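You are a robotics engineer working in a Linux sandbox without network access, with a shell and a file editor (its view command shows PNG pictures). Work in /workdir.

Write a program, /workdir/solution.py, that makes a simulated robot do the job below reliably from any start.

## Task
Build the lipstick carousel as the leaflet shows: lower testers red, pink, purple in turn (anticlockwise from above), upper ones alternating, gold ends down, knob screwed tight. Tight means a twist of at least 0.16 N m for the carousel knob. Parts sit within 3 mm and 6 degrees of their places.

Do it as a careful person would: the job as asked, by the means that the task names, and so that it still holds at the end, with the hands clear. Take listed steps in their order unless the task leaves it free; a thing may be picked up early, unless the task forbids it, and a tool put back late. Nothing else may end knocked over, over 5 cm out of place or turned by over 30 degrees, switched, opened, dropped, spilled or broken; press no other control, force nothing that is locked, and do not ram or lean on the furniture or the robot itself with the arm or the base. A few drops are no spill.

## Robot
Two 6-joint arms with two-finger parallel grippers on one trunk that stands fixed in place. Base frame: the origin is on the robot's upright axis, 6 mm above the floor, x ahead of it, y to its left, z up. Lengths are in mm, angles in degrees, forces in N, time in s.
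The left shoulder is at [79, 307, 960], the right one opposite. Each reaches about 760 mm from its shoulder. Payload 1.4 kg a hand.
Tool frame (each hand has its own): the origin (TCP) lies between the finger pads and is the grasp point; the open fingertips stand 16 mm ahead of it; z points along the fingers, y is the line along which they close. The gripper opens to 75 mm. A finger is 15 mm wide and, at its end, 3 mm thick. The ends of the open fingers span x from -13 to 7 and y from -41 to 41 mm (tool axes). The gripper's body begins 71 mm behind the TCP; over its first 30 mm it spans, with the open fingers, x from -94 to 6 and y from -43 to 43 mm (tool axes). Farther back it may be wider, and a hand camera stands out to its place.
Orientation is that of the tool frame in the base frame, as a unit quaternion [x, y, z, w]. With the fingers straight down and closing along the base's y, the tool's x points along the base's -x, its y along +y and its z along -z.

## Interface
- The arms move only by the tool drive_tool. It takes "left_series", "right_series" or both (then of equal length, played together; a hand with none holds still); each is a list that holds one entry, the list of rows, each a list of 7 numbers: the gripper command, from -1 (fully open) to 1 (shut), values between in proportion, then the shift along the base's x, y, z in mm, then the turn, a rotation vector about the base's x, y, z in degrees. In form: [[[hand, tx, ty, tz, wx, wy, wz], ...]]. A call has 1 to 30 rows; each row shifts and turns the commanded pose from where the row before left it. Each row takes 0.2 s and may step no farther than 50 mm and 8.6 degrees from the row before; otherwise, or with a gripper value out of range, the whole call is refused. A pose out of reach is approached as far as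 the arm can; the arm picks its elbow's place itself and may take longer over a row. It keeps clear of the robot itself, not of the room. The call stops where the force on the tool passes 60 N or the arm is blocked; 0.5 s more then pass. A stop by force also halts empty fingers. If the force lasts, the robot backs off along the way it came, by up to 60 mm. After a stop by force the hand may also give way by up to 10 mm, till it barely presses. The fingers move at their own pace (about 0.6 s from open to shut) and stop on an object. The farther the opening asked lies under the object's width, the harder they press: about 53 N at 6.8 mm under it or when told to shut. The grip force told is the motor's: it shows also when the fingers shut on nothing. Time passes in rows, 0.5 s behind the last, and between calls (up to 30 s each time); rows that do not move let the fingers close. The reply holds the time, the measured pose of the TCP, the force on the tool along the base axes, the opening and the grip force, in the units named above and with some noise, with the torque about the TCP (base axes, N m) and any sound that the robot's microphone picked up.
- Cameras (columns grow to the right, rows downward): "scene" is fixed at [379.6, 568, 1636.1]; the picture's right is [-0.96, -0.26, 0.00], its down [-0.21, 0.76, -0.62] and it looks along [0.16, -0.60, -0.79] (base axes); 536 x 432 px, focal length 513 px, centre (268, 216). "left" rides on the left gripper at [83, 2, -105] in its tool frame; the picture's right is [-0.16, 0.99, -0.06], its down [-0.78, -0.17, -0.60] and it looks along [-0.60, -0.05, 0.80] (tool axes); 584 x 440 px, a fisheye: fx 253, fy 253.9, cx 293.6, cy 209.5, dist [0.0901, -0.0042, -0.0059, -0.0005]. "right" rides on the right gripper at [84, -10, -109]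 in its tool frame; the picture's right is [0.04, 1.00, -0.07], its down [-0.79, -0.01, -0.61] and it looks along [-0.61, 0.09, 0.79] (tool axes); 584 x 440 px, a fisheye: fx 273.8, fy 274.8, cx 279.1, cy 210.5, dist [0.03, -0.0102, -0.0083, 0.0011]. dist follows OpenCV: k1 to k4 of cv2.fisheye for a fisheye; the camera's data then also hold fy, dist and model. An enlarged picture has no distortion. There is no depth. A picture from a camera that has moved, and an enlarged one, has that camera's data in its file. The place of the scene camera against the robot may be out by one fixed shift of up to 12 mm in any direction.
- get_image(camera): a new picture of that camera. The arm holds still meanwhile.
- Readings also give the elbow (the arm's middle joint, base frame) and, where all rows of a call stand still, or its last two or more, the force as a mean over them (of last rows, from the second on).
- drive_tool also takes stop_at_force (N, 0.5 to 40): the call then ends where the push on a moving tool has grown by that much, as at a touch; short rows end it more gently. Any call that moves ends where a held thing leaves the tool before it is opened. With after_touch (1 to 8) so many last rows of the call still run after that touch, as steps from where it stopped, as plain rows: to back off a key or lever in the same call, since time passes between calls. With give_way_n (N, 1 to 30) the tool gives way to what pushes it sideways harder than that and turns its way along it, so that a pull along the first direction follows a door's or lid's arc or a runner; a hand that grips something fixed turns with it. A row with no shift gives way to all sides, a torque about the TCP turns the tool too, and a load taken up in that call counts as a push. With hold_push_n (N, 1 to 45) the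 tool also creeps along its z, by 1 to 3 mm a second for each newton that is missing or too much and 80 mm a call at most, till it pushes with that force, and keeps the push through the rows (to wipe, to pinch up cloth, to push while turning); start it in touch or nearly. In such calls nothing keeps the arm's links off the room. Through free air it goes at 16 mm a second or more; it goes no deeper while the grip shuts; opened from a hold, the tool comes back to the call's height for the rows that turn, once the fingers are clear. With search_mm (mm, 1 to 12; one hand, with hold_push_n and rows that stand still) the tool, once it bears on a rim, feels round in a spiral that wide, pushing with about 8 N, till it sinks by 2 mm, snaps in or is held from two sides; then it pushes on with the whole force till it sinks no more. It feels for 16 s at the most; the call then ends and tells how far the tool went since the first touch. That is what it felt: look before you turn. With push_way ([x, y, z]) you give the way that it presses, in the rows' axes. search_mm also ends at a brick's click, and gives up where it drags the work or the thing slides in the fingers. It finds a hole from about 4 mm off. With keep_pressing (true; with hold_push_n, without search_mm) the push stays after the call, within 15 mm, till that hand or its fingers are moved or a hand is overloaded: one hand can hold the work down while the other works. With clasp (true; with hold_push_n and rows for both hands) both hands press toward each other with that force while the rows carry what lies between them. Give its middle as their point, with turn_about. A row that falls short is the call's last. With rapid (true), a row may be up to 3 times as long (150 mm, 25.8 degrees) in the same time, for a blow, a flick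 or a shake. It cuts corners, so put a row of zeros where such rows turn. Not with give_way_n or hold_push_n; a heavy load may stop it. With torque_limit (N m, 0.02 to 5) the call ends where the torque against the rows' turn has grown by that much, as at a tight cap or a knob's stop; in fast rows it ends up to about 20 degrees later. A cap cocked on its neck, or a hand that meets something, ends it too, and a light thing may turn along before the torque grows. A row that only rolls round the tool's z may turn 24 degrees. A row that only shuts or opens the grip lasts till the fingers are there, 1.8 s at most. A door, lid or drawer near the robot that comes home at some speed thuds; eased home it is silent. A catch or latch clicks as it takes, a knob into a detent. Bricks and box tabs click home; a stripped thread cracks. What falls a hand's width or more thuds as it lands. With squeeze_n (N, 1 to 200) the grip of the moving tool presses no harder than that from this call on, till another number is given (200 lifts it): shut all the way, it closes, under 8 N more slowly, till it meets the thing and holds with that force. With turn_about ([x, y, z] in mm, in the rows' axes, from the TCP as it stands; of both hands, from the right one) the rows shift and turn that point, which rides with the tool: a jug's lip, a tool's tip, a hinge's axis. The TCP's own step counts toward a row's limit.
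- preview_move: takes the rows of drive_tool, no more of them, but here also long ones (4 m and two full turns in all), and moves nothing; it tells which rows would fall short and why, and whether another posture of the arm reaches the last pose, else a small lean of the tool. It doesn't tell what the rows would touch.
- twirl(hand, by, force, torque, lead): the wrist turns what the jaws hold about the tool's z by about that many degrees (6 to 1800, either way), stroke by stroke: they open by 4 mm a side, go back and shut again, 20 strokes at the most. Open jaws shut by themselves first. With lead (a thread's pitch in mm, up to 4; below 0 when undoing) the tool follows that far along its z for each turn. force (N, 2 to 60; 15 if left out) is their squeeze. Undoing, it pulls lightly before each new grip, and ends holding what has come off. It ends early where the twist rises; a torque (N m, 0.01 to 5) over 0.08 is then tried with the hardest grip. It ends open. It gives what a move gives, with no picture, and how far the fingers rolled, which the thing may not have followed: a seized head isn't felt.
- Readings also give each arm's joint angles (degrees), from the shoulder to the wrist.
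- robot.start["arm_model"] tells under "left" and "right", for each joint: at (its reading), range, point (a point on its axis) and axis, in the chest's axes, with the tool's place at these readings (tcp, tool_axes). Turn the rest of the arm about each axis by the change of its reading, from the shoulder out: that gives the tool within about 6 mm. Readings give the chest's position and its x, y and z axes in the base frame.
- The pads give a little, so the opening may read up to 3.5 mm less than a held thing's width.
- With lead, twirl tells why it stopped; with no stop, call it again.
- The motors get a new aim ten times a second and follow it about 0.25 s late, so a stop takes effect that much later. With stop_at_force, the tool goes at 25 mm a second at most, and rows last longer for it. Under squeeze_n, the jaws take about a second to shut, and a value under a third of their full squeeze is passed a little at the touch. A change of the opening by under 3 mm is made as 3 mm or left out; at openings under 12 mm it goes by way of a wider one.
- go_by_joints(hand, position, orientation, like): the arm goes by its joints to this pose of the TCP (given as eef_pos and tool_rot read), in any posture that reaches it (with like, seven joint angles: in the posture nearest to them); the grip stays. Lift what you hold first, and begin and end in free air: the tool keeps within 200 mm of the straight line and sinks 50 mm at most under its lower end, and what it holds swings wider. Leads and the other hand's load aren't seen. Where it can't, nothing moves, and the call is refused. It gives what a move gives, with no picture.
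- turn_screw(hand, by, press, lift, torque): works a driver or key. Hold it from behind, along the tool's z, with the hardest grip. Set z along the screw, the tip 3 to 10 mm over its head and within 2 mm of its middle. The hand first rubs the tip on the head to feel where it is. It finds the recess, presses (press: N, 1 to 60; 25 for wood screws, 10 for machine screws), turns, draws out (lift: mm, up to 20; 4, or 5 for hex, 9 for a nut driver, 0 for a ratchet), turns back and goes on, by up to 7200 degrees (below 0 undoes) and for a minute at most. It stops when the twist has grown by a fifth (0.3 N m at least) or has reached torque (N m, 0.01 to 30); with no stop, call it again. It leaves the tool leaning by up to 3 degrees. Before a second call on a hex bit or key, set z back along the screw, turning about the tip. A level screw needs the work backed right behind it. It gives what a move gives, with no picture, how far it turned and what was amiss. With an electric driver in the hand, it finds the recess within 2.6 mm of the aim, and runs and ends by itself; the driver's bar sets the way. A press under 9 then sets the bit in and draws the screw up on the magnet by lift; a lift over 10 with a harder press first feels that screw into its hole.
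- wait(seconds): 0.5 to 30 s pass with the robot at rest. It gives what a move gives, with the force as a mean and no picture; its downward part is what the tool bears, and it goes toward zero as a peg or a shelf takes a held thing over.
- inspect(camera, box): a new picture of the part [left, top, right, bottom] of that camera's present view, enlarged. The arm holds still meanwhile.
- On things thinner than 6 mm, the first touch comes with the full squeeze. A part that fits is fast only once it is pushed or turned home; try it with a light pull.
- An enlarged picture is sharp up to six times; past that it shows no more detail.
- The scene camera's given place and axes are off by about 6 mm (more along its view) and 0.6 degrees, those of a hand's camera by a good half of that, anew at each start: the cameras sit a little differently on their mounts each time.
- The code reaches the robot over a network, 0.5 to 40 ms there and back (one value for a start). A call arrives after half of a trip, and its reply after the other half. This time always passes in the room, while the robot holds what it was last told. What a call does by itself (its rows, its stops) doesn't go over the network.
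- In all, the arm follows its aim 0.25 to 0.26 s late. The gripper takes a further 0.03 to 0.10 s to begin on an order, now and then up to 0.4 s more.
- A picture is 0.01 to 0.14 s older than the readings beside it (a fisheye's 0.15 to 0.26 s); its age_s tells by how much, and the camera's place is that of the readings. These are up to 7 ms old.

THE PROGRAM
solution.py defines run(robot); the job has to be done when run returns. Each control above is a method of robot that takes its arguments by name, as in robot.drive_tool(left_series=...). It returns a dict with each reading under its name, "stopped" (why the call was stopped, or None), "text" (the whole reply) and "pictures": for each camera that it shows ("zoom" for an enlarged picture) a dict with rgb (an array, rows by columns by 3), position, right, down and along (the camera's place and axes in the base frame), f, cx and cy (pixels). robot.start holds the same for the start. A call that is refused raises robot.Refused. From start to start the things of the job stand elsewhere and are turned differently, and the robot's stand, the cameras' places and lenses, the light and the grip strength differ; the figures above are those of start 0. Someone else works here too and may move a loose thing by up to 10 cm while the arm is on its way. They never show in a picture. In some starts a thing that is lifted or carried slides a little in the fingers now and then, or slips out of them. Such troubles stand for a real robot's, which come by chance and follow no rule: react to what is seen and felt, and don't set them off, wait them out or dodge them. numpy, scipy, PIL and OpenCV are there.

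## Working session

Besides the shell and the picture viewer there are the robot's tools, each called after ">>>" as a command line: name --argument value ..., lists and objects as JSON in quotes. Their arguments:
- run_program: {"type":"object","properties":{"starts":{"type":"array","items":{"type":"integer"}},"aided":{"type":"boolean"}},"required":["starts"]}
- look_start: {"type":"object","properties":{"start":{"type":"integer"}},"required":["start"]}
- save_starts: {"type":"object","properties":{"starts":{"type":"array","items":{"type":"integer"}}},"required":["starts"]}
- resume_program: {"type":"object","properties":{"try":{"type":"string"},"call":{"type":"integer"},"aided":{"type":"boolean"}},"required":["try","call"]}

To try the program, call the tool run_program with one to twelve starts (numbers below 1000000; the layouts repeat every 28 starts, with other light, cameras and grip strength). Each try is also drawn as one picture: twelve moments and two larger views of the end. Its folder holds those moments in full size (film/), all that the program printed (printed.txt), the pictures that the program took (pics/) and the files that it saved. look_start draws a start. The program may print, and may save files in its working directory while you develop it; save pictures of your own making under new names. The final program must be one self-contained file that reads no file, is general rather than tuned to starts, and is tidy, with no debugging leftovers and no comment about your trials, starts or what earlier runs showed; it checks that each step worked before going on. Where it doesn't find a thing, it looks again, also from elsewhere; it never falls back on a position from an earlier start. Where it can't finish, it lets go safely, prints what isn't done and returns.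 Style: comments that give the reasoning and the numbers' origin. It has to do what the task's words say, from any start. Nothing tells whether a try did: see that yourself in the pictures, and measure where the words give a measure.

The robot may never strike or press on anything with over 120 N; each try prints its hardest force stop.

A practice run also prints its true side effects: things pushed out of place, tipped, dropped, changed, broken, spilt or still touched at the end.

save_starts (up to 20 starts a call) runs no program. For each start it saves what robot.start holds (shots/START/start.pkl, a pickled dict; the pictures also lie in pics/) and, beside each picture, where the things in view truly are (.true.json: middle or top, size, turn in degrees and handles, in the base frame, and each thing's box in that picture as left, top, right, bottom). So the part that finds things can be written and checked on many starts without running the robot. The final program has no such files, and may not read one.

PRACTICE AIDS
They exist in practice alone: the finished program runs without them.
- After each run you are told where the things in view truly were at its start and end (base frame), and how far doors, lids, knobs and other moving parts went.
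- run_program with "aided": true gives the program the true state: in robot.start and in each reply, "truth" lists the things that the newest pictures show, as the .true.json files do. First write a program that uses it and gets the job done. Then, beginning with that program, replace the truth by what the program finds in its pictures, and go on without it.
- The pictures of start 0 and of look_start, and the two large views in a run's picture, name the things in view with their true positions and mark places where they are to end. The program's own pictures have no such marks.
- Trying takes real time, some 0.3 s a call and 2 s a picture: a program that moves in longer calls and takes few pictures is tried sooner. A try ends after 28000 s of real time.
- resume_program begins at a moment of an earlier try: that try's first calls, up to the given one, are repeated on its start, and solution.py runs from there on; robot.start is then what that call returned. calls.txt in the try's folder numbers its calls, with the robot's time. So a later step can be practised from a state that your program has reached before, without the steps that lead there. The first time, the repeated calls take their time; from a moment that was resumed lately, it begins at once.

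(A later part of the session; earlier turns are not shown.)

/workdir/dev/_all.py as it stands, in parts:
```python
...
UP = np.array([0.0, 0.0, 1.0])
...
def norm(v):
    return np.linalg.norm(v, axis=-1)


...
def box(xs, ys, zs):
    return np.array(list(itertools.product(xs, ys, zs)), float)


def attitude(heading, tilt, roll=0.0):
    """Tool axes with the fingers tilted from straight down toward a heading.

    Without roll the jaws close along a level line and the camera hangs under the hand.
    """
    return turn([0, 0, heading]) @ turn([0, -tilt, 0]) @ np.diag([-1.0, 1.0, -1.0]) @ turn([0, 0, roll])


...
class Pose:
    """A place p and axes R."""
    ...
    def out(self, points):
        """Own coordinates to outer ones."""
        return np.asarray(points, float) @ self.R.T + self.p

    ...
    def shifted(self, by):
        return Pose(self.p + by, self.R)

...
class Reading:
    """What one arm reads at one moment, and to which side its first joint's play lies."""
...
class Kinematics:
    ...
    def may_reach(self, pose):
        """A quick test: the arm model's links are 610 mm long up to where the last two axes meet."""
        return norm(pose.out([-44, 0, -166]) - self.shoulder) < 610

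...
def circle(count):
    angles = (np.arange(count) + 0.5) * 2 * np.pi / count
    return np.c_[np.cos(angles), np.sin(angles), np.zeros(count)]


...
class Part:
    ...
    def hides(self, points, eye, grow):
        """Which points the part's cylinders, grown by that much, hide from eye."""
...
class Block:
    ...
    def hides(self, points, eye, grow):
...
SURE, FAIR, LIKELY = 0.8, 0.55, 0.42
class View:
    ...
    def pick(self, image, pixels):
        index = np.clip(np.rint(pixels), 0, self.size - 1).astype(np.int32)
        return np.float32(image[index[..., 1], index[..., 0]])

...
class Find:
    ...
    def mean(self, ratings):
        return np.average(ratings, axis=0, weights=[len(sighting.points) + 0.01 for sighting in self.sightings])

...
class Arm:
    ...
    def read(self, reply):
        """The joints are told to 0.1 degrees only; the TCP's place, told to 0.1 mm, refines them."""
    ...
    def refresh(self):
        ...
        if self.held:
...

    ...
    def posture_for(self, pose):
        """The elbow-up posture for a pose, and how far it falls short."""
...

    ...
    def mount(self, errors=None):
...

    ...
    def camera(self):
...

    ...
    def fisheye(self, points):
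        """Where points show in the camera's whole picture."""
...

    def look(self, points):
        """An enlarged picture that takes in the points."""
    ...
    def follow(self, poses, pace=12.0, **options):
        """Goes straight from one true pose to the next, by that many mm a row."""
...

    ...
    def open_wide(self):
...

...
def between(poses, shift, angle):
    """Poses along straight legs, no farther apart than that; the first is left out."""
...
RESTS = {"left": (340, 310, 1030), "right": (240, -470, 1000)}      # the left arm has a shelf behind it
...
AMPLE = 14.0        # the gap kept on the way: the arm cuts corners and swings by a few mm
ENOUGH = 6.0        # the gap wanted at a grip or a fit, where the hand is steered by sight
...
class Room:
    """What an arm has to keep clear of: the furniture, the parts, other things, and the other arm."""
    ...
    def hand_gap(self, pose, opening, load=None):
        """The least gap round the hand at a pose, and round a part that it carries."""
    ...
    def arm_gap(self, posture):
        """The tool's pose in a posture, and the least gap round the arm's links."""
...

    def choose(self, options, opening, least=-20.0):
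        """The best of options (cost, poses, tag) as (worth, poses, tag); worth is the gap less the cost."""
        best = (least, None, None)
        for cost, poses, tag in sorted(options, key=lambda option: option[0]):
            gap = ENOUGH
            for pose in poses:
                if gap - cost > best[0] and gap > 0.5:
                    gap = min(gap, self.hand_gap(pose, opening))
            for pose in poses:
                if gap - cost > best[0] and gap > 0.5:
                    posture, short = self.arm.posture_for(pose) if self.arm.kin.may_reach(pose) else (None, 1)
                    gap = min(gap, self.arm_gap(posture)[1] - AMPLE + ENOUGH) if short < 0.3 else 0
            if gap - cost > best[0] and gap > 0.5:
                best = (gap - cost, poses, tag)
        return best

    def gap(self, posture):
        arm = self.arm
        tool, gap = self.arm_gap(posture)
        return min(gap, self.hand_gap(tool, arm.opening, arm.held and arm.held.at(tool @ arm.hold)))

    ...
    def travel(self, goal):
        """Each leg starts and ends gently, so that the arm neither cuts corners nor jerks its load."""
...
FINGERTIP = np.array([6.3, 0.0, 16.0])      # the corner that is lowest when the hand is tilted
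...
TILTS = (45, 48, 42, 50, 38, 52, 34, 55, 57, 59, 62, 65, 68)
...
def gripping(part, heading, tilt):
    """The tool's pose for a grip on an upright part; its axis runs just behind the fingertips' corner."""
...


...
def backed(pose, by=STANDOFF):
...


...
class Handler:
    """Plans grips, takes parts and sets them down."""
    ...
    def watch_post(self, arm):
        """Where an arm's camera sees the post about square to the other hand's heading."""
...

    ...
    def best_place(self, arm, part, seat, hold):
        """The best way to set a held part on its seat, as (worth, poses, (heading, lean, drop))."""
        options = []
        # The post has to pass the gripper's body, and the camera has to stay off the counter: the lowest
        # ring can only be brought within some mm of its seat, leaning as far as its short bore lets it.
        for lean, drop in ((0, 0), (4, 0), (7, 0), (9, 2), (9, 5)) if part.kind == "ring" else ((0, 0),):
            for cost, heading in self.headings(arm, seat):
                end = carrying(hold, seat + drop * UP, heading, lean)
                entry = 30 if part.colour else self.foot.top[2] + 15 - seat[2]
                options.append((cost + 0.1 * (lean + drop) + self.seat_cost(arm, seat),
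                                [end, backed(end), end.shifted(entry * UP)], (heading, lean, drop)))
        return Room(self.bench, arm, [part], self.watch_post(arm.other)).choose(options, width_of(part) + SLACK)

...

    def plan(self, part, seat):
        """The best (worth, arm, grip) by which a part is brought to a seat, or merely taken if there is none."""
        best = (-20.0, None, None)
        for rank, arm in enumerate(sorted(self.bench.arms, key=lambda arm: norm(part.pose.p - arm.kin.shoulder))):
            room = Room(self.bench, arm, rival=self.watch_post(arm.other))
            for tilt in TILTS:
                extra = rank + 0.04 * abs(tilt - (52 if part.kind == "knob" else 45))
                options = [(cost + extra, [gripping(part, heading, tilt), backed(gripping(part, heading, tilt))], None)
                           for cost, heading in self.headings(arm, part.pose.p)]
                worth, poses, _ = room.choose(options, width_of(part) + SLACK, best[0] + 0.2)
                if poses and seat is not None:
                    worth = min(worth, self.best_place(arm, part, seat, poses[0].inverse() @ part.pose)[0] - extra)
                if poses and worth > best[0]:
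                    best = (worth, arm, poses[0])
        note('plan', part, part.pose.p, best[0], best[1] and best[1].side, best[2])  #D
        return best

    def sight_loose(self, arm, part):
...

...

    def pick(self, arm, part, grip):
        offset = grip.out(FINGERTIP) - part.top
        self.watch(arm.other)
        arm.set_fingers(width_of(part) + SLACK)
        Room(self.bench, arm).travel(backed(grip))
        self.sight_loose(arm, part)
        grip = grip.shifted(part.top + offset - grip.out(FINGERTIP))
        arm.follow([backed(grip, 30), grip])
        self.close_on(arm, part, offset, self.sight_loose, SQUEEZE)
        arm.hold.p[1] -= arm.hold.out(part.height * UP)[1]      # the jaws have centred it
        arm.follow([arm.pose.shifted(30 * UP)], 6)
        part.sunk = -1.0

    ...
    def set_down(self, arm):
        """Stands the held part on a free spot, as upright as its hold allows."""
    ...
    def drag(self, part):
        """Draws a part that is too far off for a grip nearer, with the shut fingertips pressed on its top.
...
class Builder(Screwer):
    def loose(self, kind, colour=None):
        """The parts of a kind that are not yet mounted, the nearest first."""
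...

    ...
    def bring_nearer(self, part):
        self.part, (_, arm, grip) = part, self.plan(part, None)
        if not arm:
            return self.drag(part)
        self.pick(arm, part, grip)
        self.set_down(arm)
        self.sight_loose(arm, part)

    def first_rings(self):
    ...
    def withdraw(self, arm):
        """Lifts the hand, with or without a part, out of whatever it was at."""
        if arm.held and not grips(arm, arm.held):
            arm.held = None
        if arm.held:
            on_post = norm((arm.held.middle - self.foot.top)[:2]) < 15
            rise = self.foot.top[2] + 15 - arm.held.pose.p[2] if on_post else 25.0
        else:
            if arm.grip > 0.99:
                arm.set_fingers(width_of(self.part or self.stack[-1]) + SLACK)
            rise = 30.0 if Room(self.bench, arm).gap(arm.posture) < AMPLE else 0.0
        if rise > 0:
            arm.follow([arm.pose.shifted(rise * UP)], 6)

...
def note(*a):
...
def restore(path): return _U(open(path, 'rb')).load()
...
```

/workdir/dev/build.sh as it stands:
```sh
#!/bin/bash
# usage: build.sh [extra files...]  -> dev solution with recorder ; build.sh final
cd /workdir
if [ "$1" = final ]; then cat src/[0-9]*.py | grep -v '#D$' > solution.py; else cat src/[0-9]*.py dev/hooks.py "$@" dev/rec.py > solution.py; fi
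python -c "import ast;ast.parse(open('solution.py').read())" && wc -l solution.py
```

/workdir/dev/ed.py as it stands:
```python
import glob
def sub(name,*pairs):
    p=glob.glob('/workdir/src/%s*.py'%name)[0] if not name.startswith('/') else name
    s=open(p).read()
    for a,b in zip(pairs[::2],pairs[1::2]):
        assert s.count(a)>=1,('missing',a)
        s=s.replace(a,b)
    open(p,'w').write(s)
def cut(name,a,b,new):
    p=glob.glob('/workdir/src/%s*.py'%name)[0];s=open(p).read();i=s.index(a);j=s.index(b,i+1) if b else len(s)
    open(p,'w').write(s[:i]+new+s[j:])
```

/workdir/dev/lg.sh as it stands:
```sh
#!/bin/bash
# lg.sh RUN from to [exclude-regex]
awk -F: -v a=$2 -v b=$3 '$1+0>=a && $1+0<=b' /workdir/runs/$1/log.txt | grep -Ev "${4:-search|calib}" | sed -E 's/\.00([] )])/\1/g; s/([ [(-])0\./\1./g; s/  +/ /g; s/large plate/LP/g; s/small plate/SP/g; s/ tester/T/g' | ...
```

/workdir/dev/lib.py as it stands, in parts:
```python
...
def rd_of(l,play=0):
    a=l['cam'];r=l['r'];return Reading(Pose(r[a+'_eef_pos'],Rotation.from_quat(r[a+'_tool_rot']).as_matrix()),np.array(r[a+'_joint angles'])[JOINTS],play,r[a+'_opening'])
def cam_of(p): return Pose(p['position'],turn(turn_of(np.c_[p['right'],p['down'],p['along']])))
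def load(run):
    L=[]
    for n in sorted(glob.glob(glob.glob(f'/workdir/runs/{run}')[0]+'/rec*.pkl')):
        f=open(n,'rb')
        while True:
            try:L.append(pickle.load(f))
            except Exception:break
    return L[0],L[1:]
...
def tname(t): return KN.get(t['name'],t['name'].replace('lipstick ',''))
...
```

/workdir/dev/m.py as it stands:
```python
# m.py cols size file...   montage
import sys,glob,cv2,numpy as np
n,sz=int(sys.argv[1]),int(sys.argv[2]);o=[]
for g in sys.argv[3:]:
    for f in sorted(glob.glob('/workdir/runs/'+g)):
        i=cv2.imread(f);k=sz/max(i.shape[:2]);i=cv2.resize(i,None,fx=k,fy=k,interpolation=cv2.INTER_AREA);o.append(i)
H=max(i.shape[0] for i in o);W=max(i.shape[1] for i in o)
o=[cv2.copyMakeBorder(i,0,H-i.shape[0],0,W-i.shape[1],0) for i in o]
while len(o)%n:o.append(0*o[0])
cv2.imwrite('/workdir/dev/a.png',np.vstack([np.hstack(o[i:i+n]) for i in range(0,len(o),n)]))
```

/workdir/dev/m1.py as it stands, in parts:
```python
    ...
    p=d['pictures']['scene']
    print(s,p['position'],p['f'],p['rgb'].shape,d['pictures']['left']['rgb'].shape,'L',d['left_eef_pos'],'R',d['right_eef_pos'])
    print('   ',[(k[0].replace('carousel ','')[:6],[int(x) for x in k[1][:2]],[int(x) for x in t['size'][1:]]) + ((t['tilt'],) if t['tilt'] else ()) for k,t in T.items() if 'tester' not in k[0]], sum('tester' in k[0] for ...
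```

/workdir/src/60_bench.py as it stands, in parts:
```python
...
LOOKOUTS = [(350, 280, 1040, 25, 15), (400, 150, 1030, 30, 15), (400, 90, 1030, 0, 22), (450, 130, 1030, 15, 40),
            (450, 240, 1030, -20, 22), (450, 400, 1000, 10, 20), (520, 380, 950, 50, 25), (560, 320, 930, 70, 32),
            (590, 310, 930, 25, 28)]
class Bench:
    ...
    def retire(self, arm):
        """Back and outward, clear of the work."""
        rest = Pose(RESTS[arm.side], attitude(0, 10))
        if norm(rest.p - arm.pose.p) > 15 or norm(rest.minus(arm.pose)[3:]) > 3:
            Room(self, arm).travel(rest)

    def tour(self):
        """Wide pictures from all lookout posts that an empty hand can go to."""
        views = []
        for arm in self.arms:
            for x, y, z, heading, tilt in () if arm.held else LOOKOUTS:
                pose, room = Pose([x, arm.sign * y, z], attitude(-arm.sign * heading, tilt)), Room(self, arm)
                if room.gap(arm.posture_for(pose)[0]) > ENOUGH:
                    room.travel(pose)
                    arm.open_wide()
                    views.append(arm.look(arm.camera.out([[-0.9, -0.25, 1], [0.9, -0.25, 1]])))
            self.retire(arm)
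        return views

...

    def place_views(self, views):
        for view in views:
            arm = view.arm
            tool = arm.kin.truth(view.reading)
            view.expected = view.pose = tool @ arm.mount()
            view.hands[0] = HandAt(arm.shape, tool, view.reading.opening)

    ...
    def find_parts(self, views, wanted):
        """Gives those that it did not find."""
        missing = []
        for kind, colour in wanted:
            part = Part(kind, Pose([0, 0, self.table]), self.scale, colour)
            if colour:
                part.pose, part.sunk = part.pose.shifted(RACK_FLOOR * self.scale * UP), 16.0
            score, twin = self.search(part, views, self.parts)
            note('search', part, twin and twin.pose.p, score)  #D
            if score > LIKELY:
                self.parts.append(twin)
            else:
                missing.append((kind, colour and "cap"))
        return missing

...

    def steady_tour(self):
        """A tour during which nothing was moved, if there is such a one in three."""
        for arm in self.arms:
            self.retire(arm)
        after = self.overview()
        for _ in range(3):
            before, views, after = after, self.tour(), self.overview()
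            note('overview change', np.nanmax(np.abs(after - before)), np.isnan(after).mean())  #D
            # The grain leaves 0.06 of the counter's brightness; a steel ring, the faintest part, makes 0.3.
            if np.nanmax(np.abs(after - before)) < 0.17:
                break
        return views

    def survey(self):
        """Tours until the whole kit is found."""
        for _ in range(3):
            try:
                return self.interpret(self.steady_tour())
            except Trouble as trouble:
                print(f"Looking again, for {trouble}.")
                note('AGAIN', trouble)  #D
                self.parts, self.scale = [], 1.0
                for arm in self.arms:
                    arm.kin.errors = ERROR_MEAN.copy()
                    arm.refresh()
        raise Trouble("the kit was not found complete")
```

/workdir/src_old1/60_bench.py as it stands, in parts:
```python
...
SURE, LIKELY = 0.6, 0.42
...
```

View /workdir/dev/a.png

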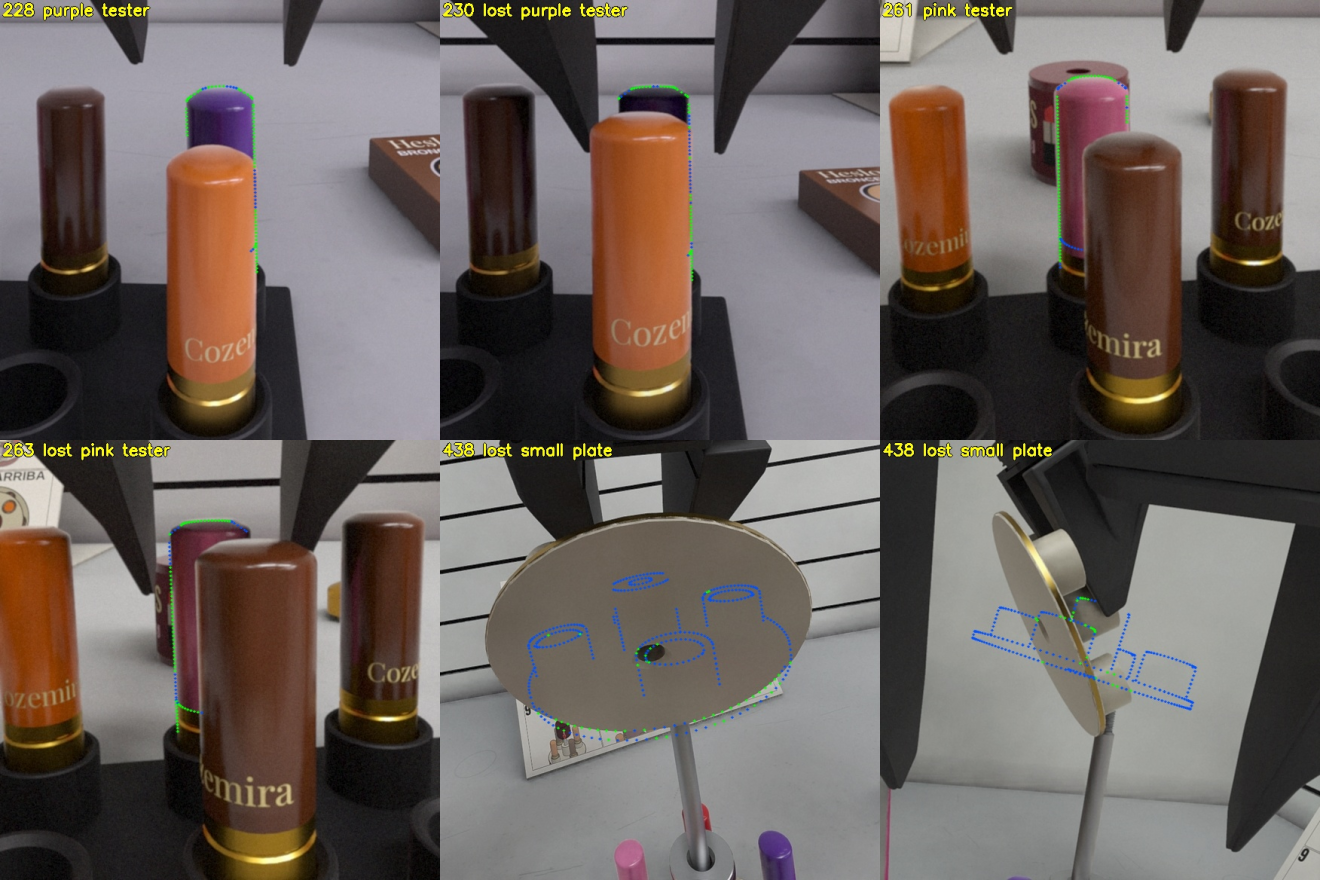

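```bash
cd /workdir/dev && cat > mv.py <<'E'
# mv.py RUNGLOB: things that jumped while no hand was near
from lib import *
for d in sorted(glob.glob('/workdir/runs/'+sys.argv[1])):
    last=None;o=[];n=-1;R=None
    for fn in sorted(glob.glob(d+'/rec*.pkl')):
        f=open(fn,'rb')
        while True:
            try:e=pickle.load(f)
            except Exception:break
            n+=1;r=e if isinstance(e,dict) else e[2]
            R0=R
            if 'left_eef_pos' in r:R=r
            T=r.get('truth') or []
            if last:
                for t in T:
                    c=[u for u in last if u['name']==t['name']]
                    if len(c)<sum(u['name']==t['name'] for u in T) or not c:continue
                    u=min(c,key=lambda u:norm(np.subtract(u['centre'],t['centre'])))
                    if 8<norm(np.subtract(u['centre'],t['centre']))<125 and abs(u['centre'][2]-t['centre'][2])<3 and t['centre'][2]<(860 if 'foot' in t['name'] else 795):
                        o.append((n,tname(t),u['centre'][:2],t['centre'][:2],[int(min(norm(np.subtract(q[s+'_eef_pos'],u['centre'])) for s in('left','right'))) for q in (R0,R)]))
            last=T or last
    print(d[-11:],o[:5],flush=True)
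E
python mv.py '02[2-5]_*'
```

```text
022_start56 []
022_start58 []
022_start61 []
022_start72 []
023_start56 []
023_start58 []
023_start61 []
023_start72 []
024_start56 []
024_start58 []
024_start61 [(49, 'ring', [722.0, -33.0], [653.0, 2.0], [18, 85])]
024_start72 []
025_start57 []
025_start59 []
025_start60 []
025_start62 []
025_start63 []
025_start64 []
025_start65 [(49, 'foot', [571.0, -7.0], [536.0, 31.0], [174, 139]), (49, 'ring', [739.0, 3.0], [704.0, 36.0], [46, 92]), (53, 'foot', [534.0, 33.0], [534.0, 58.0], [149, 132]), (53, 'small plate', [523.0, 170.0], [523.0, 184.0], [191, 214]), (55, 'foot', [535.0, 59.0], [519.0, 79.0], [139, 277])]
025_start66 [(48, 'ring', [715.0, 33.0], [695.0, 47.0], [28, 69]), (326, 'ring', [656.0, 328.0], [617.0, 374.0], [370, 62]), (328, 'ring', [617.0, 374.0], [594.0, 402.0], [66, 28])]
```

```bash
cd /workdir && dev/lg.sh 025_start66 323 331; dev/lg.sh 025_start66 42 52; python dev/m.py 3 440 '025_start66/d_032[6-9]*'
```

```text
324: find spacer .84 .80 .74 .81
324: find spacer .78 .85 .88 .82
324: meas ((spacer [1.76 .07 -.59 .15 -.33 0])) (.83 .91) [-.08 2.24 -.14 0 .05 .09]
324: TRUTH spacer (524 13 821) tilt 0 yaw -119 est-true [.62 .64 .57] lean .36
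324: CHECKPOINT 437.80
324: plan ring [656 327.53 733.18] 5.48 left <[649.8 327.2 750.3] h2.6 t48.0>
326: move left 20 <[616.7 326. 782.3] h2.5 t48.1> miss [.10 .26 -.04 -.08 .26 .10] F [.60 .20 .90] op 47.40
327: find ring .84 .92 .50 .77
327: meas ((ring [-21.59 27.74 -1.43 .10 -.26 0])) (.93) [0 -0 0 -0 -0 -0]
327: TRUTH ring (617 374 737) tilt 0 yaw -90 est-true [17.39 -18.73 -.74] lean .28
328: move left 6 <[628.7 352. 750.4] h2.6 t48.2> miss [-.17 .24 -.19 .16 -.40 -.07] F [-.60 .10 .40] op 47.40
329: find ring .17 .29 .45 .26
329: TROUBLE the ring is not seen where it should be
329: CHECKPOINT 446.60
330: move left 6 <[630.4 354.3 782.7] h2.8 t48.6> miss [.22 .08 .21 .12 -0 0] F [1 -.40 -1.80] op 47.40
331: move left 18 <[ 340.8 309.4 1031.8] h-.2 t10.6> miss [-.21 .33 .08 .22 -.11 -0] F [.60 .60 -.50] op 47.40
42: overview change .01 .70
42: candidate LP [602.37 193.50 738.88] .31 .31
42: candidate LP [448 183.47 738.61] .65 .65
42: candidate LP [867.24 5.78 740.08] .20 .20
42: candidate LP [840.99 309.62 739.41] .19 .19
42: candidate LP [833.35 109.99 739.53] .07 .07
42: candidate LP [305.01 379.83 739.33] .22 .22
42: candidate SP [596.78 199.27 737.51] .64 .64
42: candidate SP [860.50 -9.01 740.01] .20 .20
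42: candidate SP [835.85 331.66 739.63] .21 .21
42: candidate SP [860.93 113.33 740.33] .13 .13
42: candidate SP [316.39 385.88 739.68] .20 .20
42: candidate SP [304.91 2.42 739.76] .24 .24
42: candidate drum [662.50 -68.67 737.02] .80 .80
42: candidate redT [514.51 -172.81 736.76] .62 .62
42: candidate redT [437.76 -285.14 736.89] .68 .68
42: candidate redT [467 56.08 738.46] .22 .22
42: candidate redT [465.98 -40.25 738.28] .08 .08
42: candidate redT [463.54 -222.35 737.55] .32 .32
42: candidate redT [333.06 -557.90 737.75] .23 .23
42: candidate pinkT [459.02 -202.36 737.45] .79 .79
42: candidate purpleT [469.49 -161.15 738.04] .80 .80
42: candidate orangeT [503.42 -216.28 739.14] .63 .63
42: candidate orangeT [427.44 -326.91 737.61] .87 .87
42: candidate brownT [826.13 112.88 738.15] .31 .31
42: candidate brownT [482.08 -298.80 737.96] .67 .67
42: candidate brownT [448.75 -244.84 737.10] .71 .71
42: candidate redT [514.46 -173.10 736.97] .60 .60
42: candidate redT [467 56.08 738.46] .22 .22
42: candidate redT [465.98 -40.25 738.28] .08 .08
42: candidate redT [463.52 -222.89 737.78] .30 .30
42: candidate redT [333.06 -557.90 737.75] .23 .23
42: candidate redT [338.05 -62.49 737.73] .14 .14
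42: candidate pinkT [492.76 -256.78 739.42] .75 .75
42: candidate purpleT [472.19 -338.90 738.49] .85 .85
42: candidate orangeT [503.95 -214.93 736.82] .75 .75
42: candidate brownT [826.13 112.88 738.15] .31 .31
42: candidate brownT [482.16 -296.97 738.89] .72 .72
42: candidate spacer [507.69 333.72 733.73] .74 .74
42: candidate knob [705.25 -250.99 733.22] .83 .83
42: candidate ring [655.44 327.46 733.50] .74 .74
42: candidate ring [714.21 34.68 733.56] .58 .58
42: candidate ring [792.63 359.02 734.52] .34 .34
42: candidate ring [806.27 -571.14 733.75] .39 .39
42: candidate ring [801.66 -26.28 733.58] .34 .34
42: candidate ring [791.58 162.26 734.09] .20 .20
42: candidate ring [796.17 280.25 734.71] .27 .27
42: shade redT [-2.25 .76 -.17] [.45 32.35 347.98 16.70 28.75]
42: shade pinkT [-24.75 .48 .08] [30.39 .76 204.31 87.77 74.91]
42: shade purpleT [-93.88 .58 -.31] [326.86 185.85 .38 507.65 457.66]
42: shade orangeT [21.23 .78 .21] [29.92 102.50 550.51 1.50 38.89]
42: shade brownT [12.90 .53 -.73] [21.03 67.07 468.61 17.95 1.63]
42: shade redT [-2 .76 -.29] [.23 33.42 349.24 16.98 25.39]
42: shade pinkT [-24.50 .56 -.10] [22.71 .43 200.91 80.06 67.96]
42: shade purpleT [-92.75 .67 -.23] [315.97 182.36 1.04 493.09 452.73]
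42: shade orangeT [19 .88 -.09] [24.87 102.32 531.84 1.62 35.64]
42: shade brownT [13.54 .65 -1.09] [23.59 81.37 479.04 20.78 2.40]
42: CHECKPOINT 57.50
42: plan ring [656 327.53 733.18] 6 left <[650.6 327.3 750.7] h2.6 t45.0>
42: plan ring [713.09 33.54 733.22] -20 None None
42: plan ring [713.09 33.54 733.22] -20 None None
42: plan ring [713.09 33.54 733.22] -20 None None
42: drag ring 5.45 (left <[704.9 37.5 754.1] h28.0 t32.1> [-37.37 40.35 0])
43: move right 21 <[ 438.4 -167.6 969.3] h64.9 t42.0> miss [.05 -.09 .20 -.08 -.09 -.04] F [-.50 .50 -.60] op 75.10
45: move left 26 <[705.6 38.4 776. ] h28.1 t32.1> miss [.07 .18 .15 -.39 -.08 .02] F [.20 .40 -.70] op .00
46: find ring .86 .94 .50 .79
46: meas ((ring [.64 -1.12 -.36 0 .01 -0])) (.94) [-0 0 0 0 -0 0]
46: TRUTH ring (715 33 737) tilt 0 yaw -60 est-true [-1.27 -.58 .37] lean .01
47: move left 5 <[706.3 36.9 753.6] h27.9 t32.3> miss [.01 -.11 .18 -0 -.19 .07] F [-1.40 1 .40] op .00
48: move left 16 <[664.9 76.1 746.1] h28.6 t31.1> miss [-.18 .09 .55 1.26 .12 -.21] F [.20 -.90 .30] op .00
49: move left 5 <[666.6 76.6 770.8] h28.5 t31.4> miss [-.06 -.16 -.06 -.29 -.08 -.13] F [-.20 -.80 -.90] op .00
50: find ring .81 .91 .50 .76
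50: meas ((ring [16.34 -25.34 1.11 -0 .14 0])) (.91) [-0 0 -0 0 0 0]
50: TRUTH ring (695 47 737) tilt 0 yaw -65 est-true [-2.30 .43 1.48] lean .14
50: plan ring [692.69 47.43 733.97] 3.85 left <[686.5 49.9 750.8] h-21.8 t50.0>
52: move left 14 <[654. 63.4 779. ] h-21.7 t50.0> miss [.06 .06 -.30 .22 .06 -.08] F [-.20 1.20 -.20] op 47.70
```

View /workdir/dev/a.png

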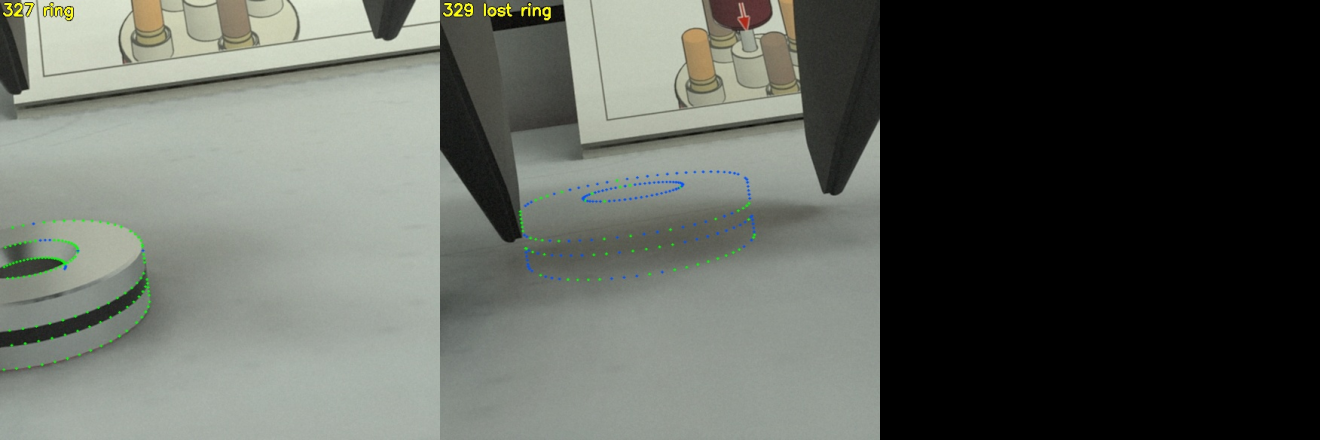

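```bash
cd /workdir && grep -h "overview change" runs/025_*/log.txt runs/024_*/log.txt | head -30; python - <<'E'
import json,glob
for s in range(28):
    j=json.load(open(f'/workdir/shots/{s}/pics/000_scene.json'));print(s,[round(v) for v in j['position']],end='; ')
E
ls runs/025_start66/pics/*scene.png; python dev/m.py 4 400 '025_start*/pics/003_scene.png'
```

```text
42: overview change 0.02 0.27
42: overview change 0.03 0.50
274: overview change 0.04 0.50
42: overview change 0.02 0.07
42: overview change 0.02 0.07
307: overview change 0.05 0.07
42: overview change 0.02 0.20
42: overview change 0.02 0.07
42: overview change 0.03 0.05
97: overview change 0.03 0.05
486: overview change 0.03 0.05
42: overview change 0.01 0.70
373: overview change 0.02 0.71
42: overview change 0.02 0.59
42: overview change 0.01 0.10
42: overview change 0.03 0.10
569: overview change 0.04 0.10
42: overview change 0.02 0.34
137: overview change 0.03 0.35
0 [380, 568, 1636]; 1 [224, 203, 1884]; 2 [290, -871, 1894]; 3 [167, -518, 1694]; 4 [309, -807, 1475]; 5 [318, 129, 1843]; 6 [399, -603, 1688]; 7 [374, 524, 1552]; 8 [377, 490, 1738]; 9 [136, -889, 1860]; 10 [-120, -904, 2140]; 11 [291, -740, 1540]; 12 [132, -172, 1809]; 13 [-593, -727, 1987]; 14 [202, -579, 1666]; 15 [-30, -836, 1565]; 16 [65, -909, 1623]; 17 [325, 164, 1818]; 18 [269, -649, 1637]; 19 [66, -502, 1664]; 20 [498, -709, 1588]; 21 [-211, -1780, 2114]; 22 [140, -557, 1650]; 23 [202, -688, 1558]; 24 [-144, -1053, 1987]; 25 [45, 302, 1669]; 26 [268, -20, 1854]; 27 [298, 484, 1638]; runs/025_start66/pics/000_scene.png
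runs/025_start66/pics/003_scene.png
runs/025_start66/pics/049_scene.png
runs/025_start66/pics/368_scene.png
runs/025_start66/pics/410_scene.png
```

View /workdir/dev/a.png

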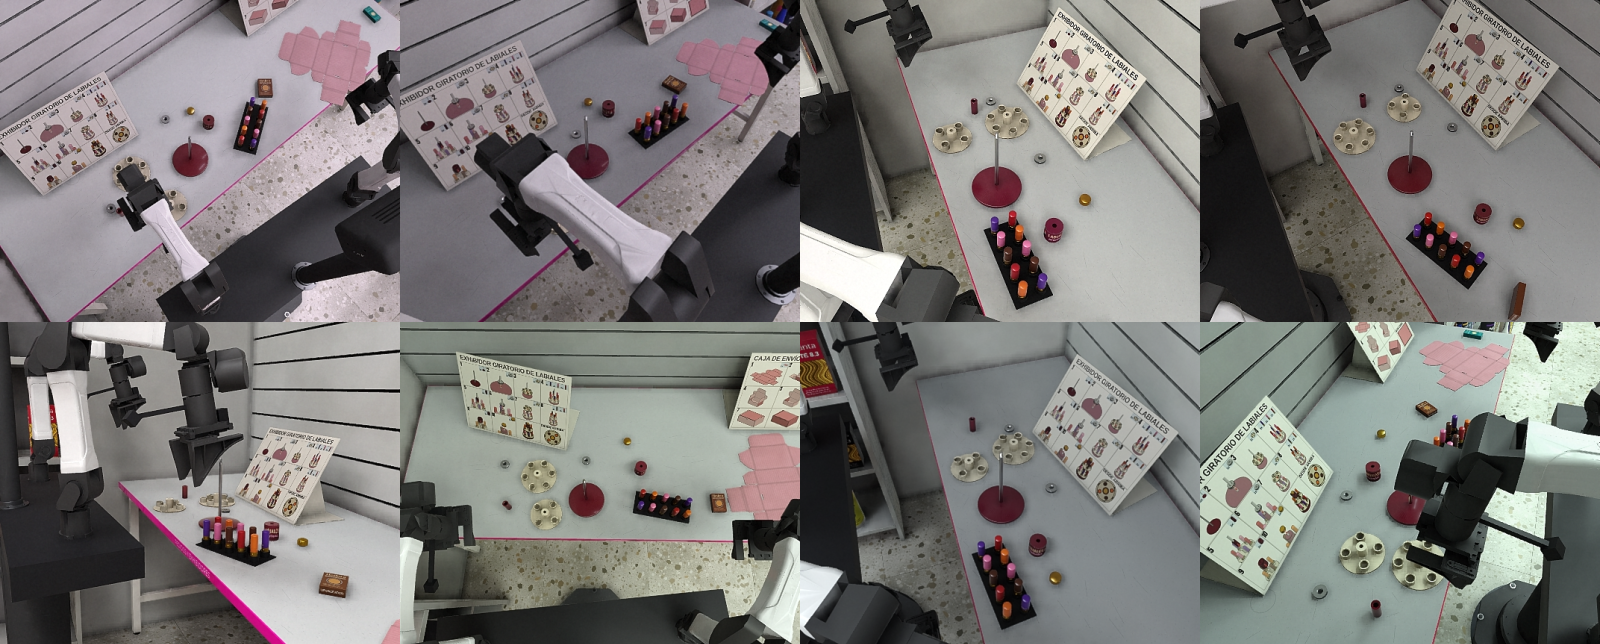

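```bash
cd /workdir && rm -rf src_old1 && cp -r src src_old3 && cd dev && python - <<'E'
from ed import *
cut('70','    def choose(','    def gap(self, posture)','''    def gaps_along(self, poses, opening):
        """The gaps on a path through poses, the cheap checks first; a pose out of reach has none."""
        for pose in poses:
            yield self.hand_gap(pose, opening) if self.arm.kin.may_reach(pose) else 0
        for pose in poses:
            posture, short = self.arm.posture_for(pose)
            yield self.arm_gap(posture)[1] - AMPLE + ENOUGH if short < 0.3 else 0
        for pose in between(poses, 10, 5):
            yield self.hand_gap(pose, opening)

    def choose(self, options, opening, least=-20.0):
        """The best of paths (cost, poses, tag) as (worth, poses, tag); worth is the gap less the cost."""
        best = (least, None, None)
        for cost, poses, tag in sorted(options, key=lambda option: option[0]):
            for gap in itertools.accumulate(self.gaps_along(poses, opening), min, initial=ENOUGH):
                if gap - cost <= best[0] or gap < 0.5:
                    break
            else:
                best = (gap - cost, poses, tag)
        return best

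''')
sub('80','[end, backed(end), end.shifted(entry * UP)]','[end.shifted(entry * UP), end, backed(end)]',
'''            room = Room(self.bench, arm, rival=self.watch_post(arm.other))
            for tilt in TILTS:''','''            room = Room(self.bench, arm, rival=self.watch_post(arm.other))
            headings = [(cost + 3 * self.screened(arm, part, heading), heading)
                        for cost, heading in self.headings(arm, part.pose.p)]
            for tilt in TILTS:''',
'''                           for cost, heading in self.headings(arm, part.pose.p)]
                worth''','''                           for cost, heading in headings]
                worth''',
'''    def plan(self, part, seat):''','''    def screened(self, arm, part, heading):
        """How much of a part's head other parts hide from a hand that grips it."""
        points, eye = part.top - 8 * part.axis + 9 * circle(8), gripping(part, heading, 45).out(arm.mount().p)
        return np.any([other.hides(points, eye, 0) for other in self.bench.parts if other is not part
                       and other.kind != "socket" and norm(other.middle - eye) < 150], axis=0).mean()

    def plan(self, part, seat):''',
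'''        self.sight_loose(arm, part)
        grip = grip.shifted(part.top + offset - grip.out(FINGERTIP))
        arm.follow([backed(grip, 30), grip])''','''        self.sight_loose(arm, part)
        shift = part.top + offset - grip.out(FINGERTIP)
        if norm(shift) > 12:
            return
        arm.follow([backed(grip, 30).shifted(shift), grip.shifted(shift)])''',
'''    def pick(self, arm, part, grip):
''','''    def pick(self, arm, part, grip):
        """Takes a part, unless it has been moved: then the grip has to be planned anew."""
''')
sub('90','''        self.set_down(arm)
        self.sight_loose(arm, part)
''','''        if arm.held:
            self.set_down(arm)
            self.sight_loose(arm, part)
''')
cut('60','    def tour(self):','    def place_views','''    def tour(self, arm):
        """Wide pictures from all lookout posts that an empty hand can go to."""
        views = []
        for x, y, z, heading, tilt in () if arm.held else LOOKOUTS:
            pose, room = Pose([x, arm.sign * y, z], attitude(-arm.sign * heading, tilt)), Room(self, arm)
            if room.gap(arm.posture_for(pose)[0]) > ENOUGH:
                room.travel(pose)
                arm.open_wide()
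                views.append(arm.look(arm.camera.out([[-0.9, -0.25, 1], [0.9, -0.25, 1]])))
        self.retire(arm)
        return views

    def overview(self, arm):
        """The colours all over the counter as a resting hand sees them, with the grain smoothed away."""
        rgb = self.robot.get_image(camera=arm.side)["pictures"][arm.side]["rgb"]
        pixels = arm.fisheye(box(range(400, 780, 4), range(-440, 441, 4), [self.table + 10]))
        colours = cv2.remap(cv2.GaussianBlur(np.float32(rgb), (0, 0), 2.0), np.float32([pixels]), None, cv2.INTER_LINEAR)[0]
        return colours / np.median(colours, axis=0)

    def steady_tour(self):
        """Each arm tours while the other keeps watch; if something is moved meanwhile, they begin anew."""
        for arm in self.arms:
            self.retire(arm)
        for _ in range(3):
            views, change = [], 0.0
            for arm in self.arms:
                before = self.overview(arm.other)
                views += self.tour(arm)
                change = max(change, np.abs(self.overview(arm.other) - before).max())
                note('overview change', change, np.mean(before == 0))  #D
            if change < 0.17:       # the grain makes up to 0.06 of the counter's brightness
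                break
        return views

''')
s=open('/workdir/src/60_bench.py').read();i=s.rindex('    def steady_tour');j=s.index('    def survey')
open('/workdir/src/60_bench.py','w').write(s[:i]+s[j:])
sub('60','attitude(0, 10))','attitude(-20 * arm.sign, 10))')
sub('90','''        if score > LIKELY:
            self.shift_stack''','''        if score > FAIR:
            self.shift_stack''')
E
cat t32.py; timeout 550 python t32.py 0 0 2 5 9 10 16 17 24 26 2>&1 | tail -20
```

```text
# dry run of the planning over all layouts from the saved truth: t32.py seed layouts...
from lib import *
S._LOG[0]=False
KNOBS=json.load(open('/workdir/dev/knobs.json'))
def bench_of(s,seed):
    class R: start=pickle.load(open(f'/workdir/shots/{s}/start.pkl','rb'))
    B=Bench(R());T=truth(s);f=[t for t in T if tname(t)=='foot'][0];B.scale=f['size'][2]/217.6*.995;B.table=f['centre'][2]-f['size'][2]/2
    for t in T:
        n=tname(t).split();k,c=('tester',n[0]) if n[-1]=='tester' else (tname(t),None)
        if k not in SHAPES: continue
        p=Part(k,Pose([*t['centre'][:2],B.table+4*bool(c)],turn([0,0,t['yaw']])),B.scale,c);B.parts.append(p)
        if c:B.parts.append(Part('socket',Pose([*t['centre'][:2],B.table]),B.scale))
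        if k=='foot':B.foot=p
    if not any(p.kind=='knob' for p in B.parts): B.parts.append(Part('knob',Pose([*KNOBS[str(s)],B.table]),B.scale))
    rng=np.random.default_rng(seed*100+s)
    for a in B.arms:
        if seed: a.kin.errors=ERROR_MEAN+ERROR_SPREAD*rng.normal(size=len(ERROR_MEAN)).clip(-1.8,1.8)
        a.refresh()
    B.ground=Delaunay([p.pose.p[:2] for p in B.parts]);return B
def move(self,postures,free=True,**o):
    self.reading=Reading(np.array(postures[-1]),0.0,self.opening);self.refresh()
def set_fingers(self,opening,**o):
    self.grip=1-2*opening/75;self.reading=Reading(self.reading.joints,0.0,opening)
def close_on(self,arm,part,offset,sight,squeeze):
    set_fingers(arm,width_of(part));arm.take(part)
Arm.move=move;Arm.set_fingers=set_fingers;Arm.bear=lambda s,p,f,**o:s.follow(p[-1:])
Handler.sight_loose=lambda *a:None;Handler.close_on=close_on
def enter(self,arm,target,mouth,depth,heading):
    Room(self.bench,arm).travel(carrying(arm.hold,mouth+15*UP,heading));arm.follow([carrying(arm.hold,mouth-depth*UP,heading)]);return mouth
Fitter.enter=enter
def verify(self,arm,part,seat): part.pose=Pose(seat,turn(turn_onto(part.axis,UP))@part.pose.R);self.stack.append(part)
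Fitter.verify=verify;Fitter.sight_plate=lambda *a:None
def start_knob(self,arm):
    self.way_onto(arm,self.foot.top);k=arm.held
    h=self.sweep(arm,lambda heading:carrying(arm.hold,self.foot.top,heading),54);S.note('KNOB',arm.side,np.ptp(h));arm.held=None;k.pose=Pose(self.foot.top);self.stack.append(k)
Screwer.start_knob=start_knob;Screwer.tighten=lambda *a:None
if __name__=='__main__':
  for s in map(int,sys.argv[2:]):
    B=bench_of(s,int(sys.argv[1]));b=Builder(B);o=[];t0=time.time()
    # the truth lists at most 16 things: fill up the testers
    need=[c for c in 2*CAP_COLOURS]
    for p in B.parts:
        if p.colour: need.remove(p.colour)
    def nt(*a):
        if a[0]=='plan' and a[3]<1.0 and sys._getframe(2).f_code.co_name!='worth_later': o.append('%s r%d w%.1f'%(a[1],norm((a[2]-b.nearest_arm(a[2]).kin.shoulder)[:2]),a[3]))
        if a[0]=='drag': o.append('DRAG %s w%.1f %s'%(a[1],a[2],a[3] and a[3][2][:2].round()))
        if a[0]=='set down': o.append('SET %s %s'%(a[1],a[2].p[:2].round()))
        if a[0]=='KNOB': o.append('knob %s %d'%a[1:])
    S.note=nt
    try:
        for a in B.arms:B.retire(a)
        Arm.look=lambda *a:0;n=len(B.tour())
        if n<18:o.append('views %d'%n)
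        while True:
            top=[p for p in b.stack if not p.colour][-1]
            if len(top.riders)<len(top.shape.cups) and (need or len(sys.argv)>8):
                for i in range(len(top.shape.cups)):
                    q=[x for x in B.parts if x.colour in COLOURS[top.kind] and x not in b.stack] or [Part('tester',top.pose,B.scale,'red')]
                    if q[0] not in B.parts:B.parts.append(q[0])
                    q[0].pose=Pose(cup_of(top,i));b.stack.append(q[0]);top.riders[i]=q[0]
                continue
            k=COLUMN[min(7,len([p for p in b.stack if not p.colour]))]
            if not b.loose(k) and top.kind!='knob' and len(top.riders)==len(top.shape.cups):
                p=Part(k,Pose(b.seat()),B.scale);B.parts.append(p);b.stack.append(p);o.append('(no %s)'%k);continue
            if b.step():break
    except Trouble as e: o.append('FAIL %s'%e)
    print(s,'%ds'%(time.time()-t0),' | '.join(o),flush=True)
Traceback (most recent call last):
  File "/workdir/dev/t32.py", line 52, in <module>
    Arm.look=lambda *a:0;n=len(B.tour())
                               ~~~~~~^^
TypeError: Bench.tour() missing 1 required positional argument: 'arm'
```

```bash
cd /workdir/dev && sed -i 's/n=len(B.tour())/n=len(B.tour(B.left)+B.tour(B.right))/' t32.py && (timeout 570 python t32.py 0 $(seq 0 2 27) > /tmp/a.txt 2>&1 & timeout 570 python t32.py 0 $(seq 1 2 27) > /tmp/b.txt 2>&1; wait; cat /tmp/a.txt /tmp/b.txt | sort -n)
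```

```text
0 7s knob right 108
1 5s knob right 72
2 8s knob r725 w-20.0 | DRAG knob w5.4 [-54.  -9.] | knob right 108
3 7s knob right 72
4 8s knob right 108
5 8s ring r713 w-20.0 | ring r713 w-20.0 | DRAG ring w4.4 [-71.  36.] | knob right 96
6 6s knob right 60
7 8s knob right 108
8 7s knob right 108
9 7s ring r741 w-20.0 | ring r741 w-20.0 | DRAG ring w4.4 [-53.  60.] | knob right 60
10 7s ring r707 w-20.0 | ring r707 w-20.0 | DRAG ring w5.5 [-37.  40.] | knob right 108
11 7s knob right 108
12 8s knob right 108
13 5s (no ring) | knob right 108
14 6s knob right 108
15 7s knob right 96
16 9s SET drum [ 656. -129.] | knob right 60
17 7s ring r718 w-20.0 | ring r718 w-20.0 | DRAG ring w5.5 [-39.  39.] | knob right 48
18 9s knob right 108
19 8s knob right 84
20 8s knob right 60
21 7s knob right 84
22 7s knob right 60
23 9s ring r529 w-0.3 | knob right 96
24 7s knob r747 w-20.0 | DRAG knob w2.7 [-41. -69.] | (no ring) | knob right 84
25 8s knob right 108
26 8s SET drum [530. 378.] | knob right 84
27 7s knob right 96
```

```bash
cd /workdir/dev && cat > t42.py <<'E'
from lib import *
b=restore('/workdir/runs/025_start65/ck_42.pkl');B=b.bench
class Stop(Exception):pass
def w(*a): raise Stop
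Handler.watch=w
try:b.drag(b.loose('ring')[-1])
except Stop:pass
for a in B.arms:
    a.reading=Reading(a.posture_for(Pose(RESTS[a.side], attitude(-20 * a.sign, 10)))[0],0,75);a.refresh()
    px=a.fisheye(box(range(400, 780, 4), range(-440, 441, 4), [B.table + 10]));print(len(px),a.posture,np.mean((px>0).all(1)&(px<[583,439]).all(1)),Room(B,a).gap(a.posture))
    class R:
        get_image=lambda camera:{'pictures':{camera:a.lens}}
    B.robot=R;print(B.overview(a).shape)
E
python t42.py; cd ..; dev/build.sh
```

```text
 drag ring 4.29 (left <[731.6   6.5 756.9] h-82.8 t36.2> [-52.74 60.15 0.00])
20995 [ -1.64  -0.35  92.18  75.01  86.56 -20.7 ] 1.0 14.0
(20995, 3)
20995 [-40.54  -6.02 104.23  75.47  81.61 -63.13] 1.0 14.0
(20995, 3)
2416 solution.py
```

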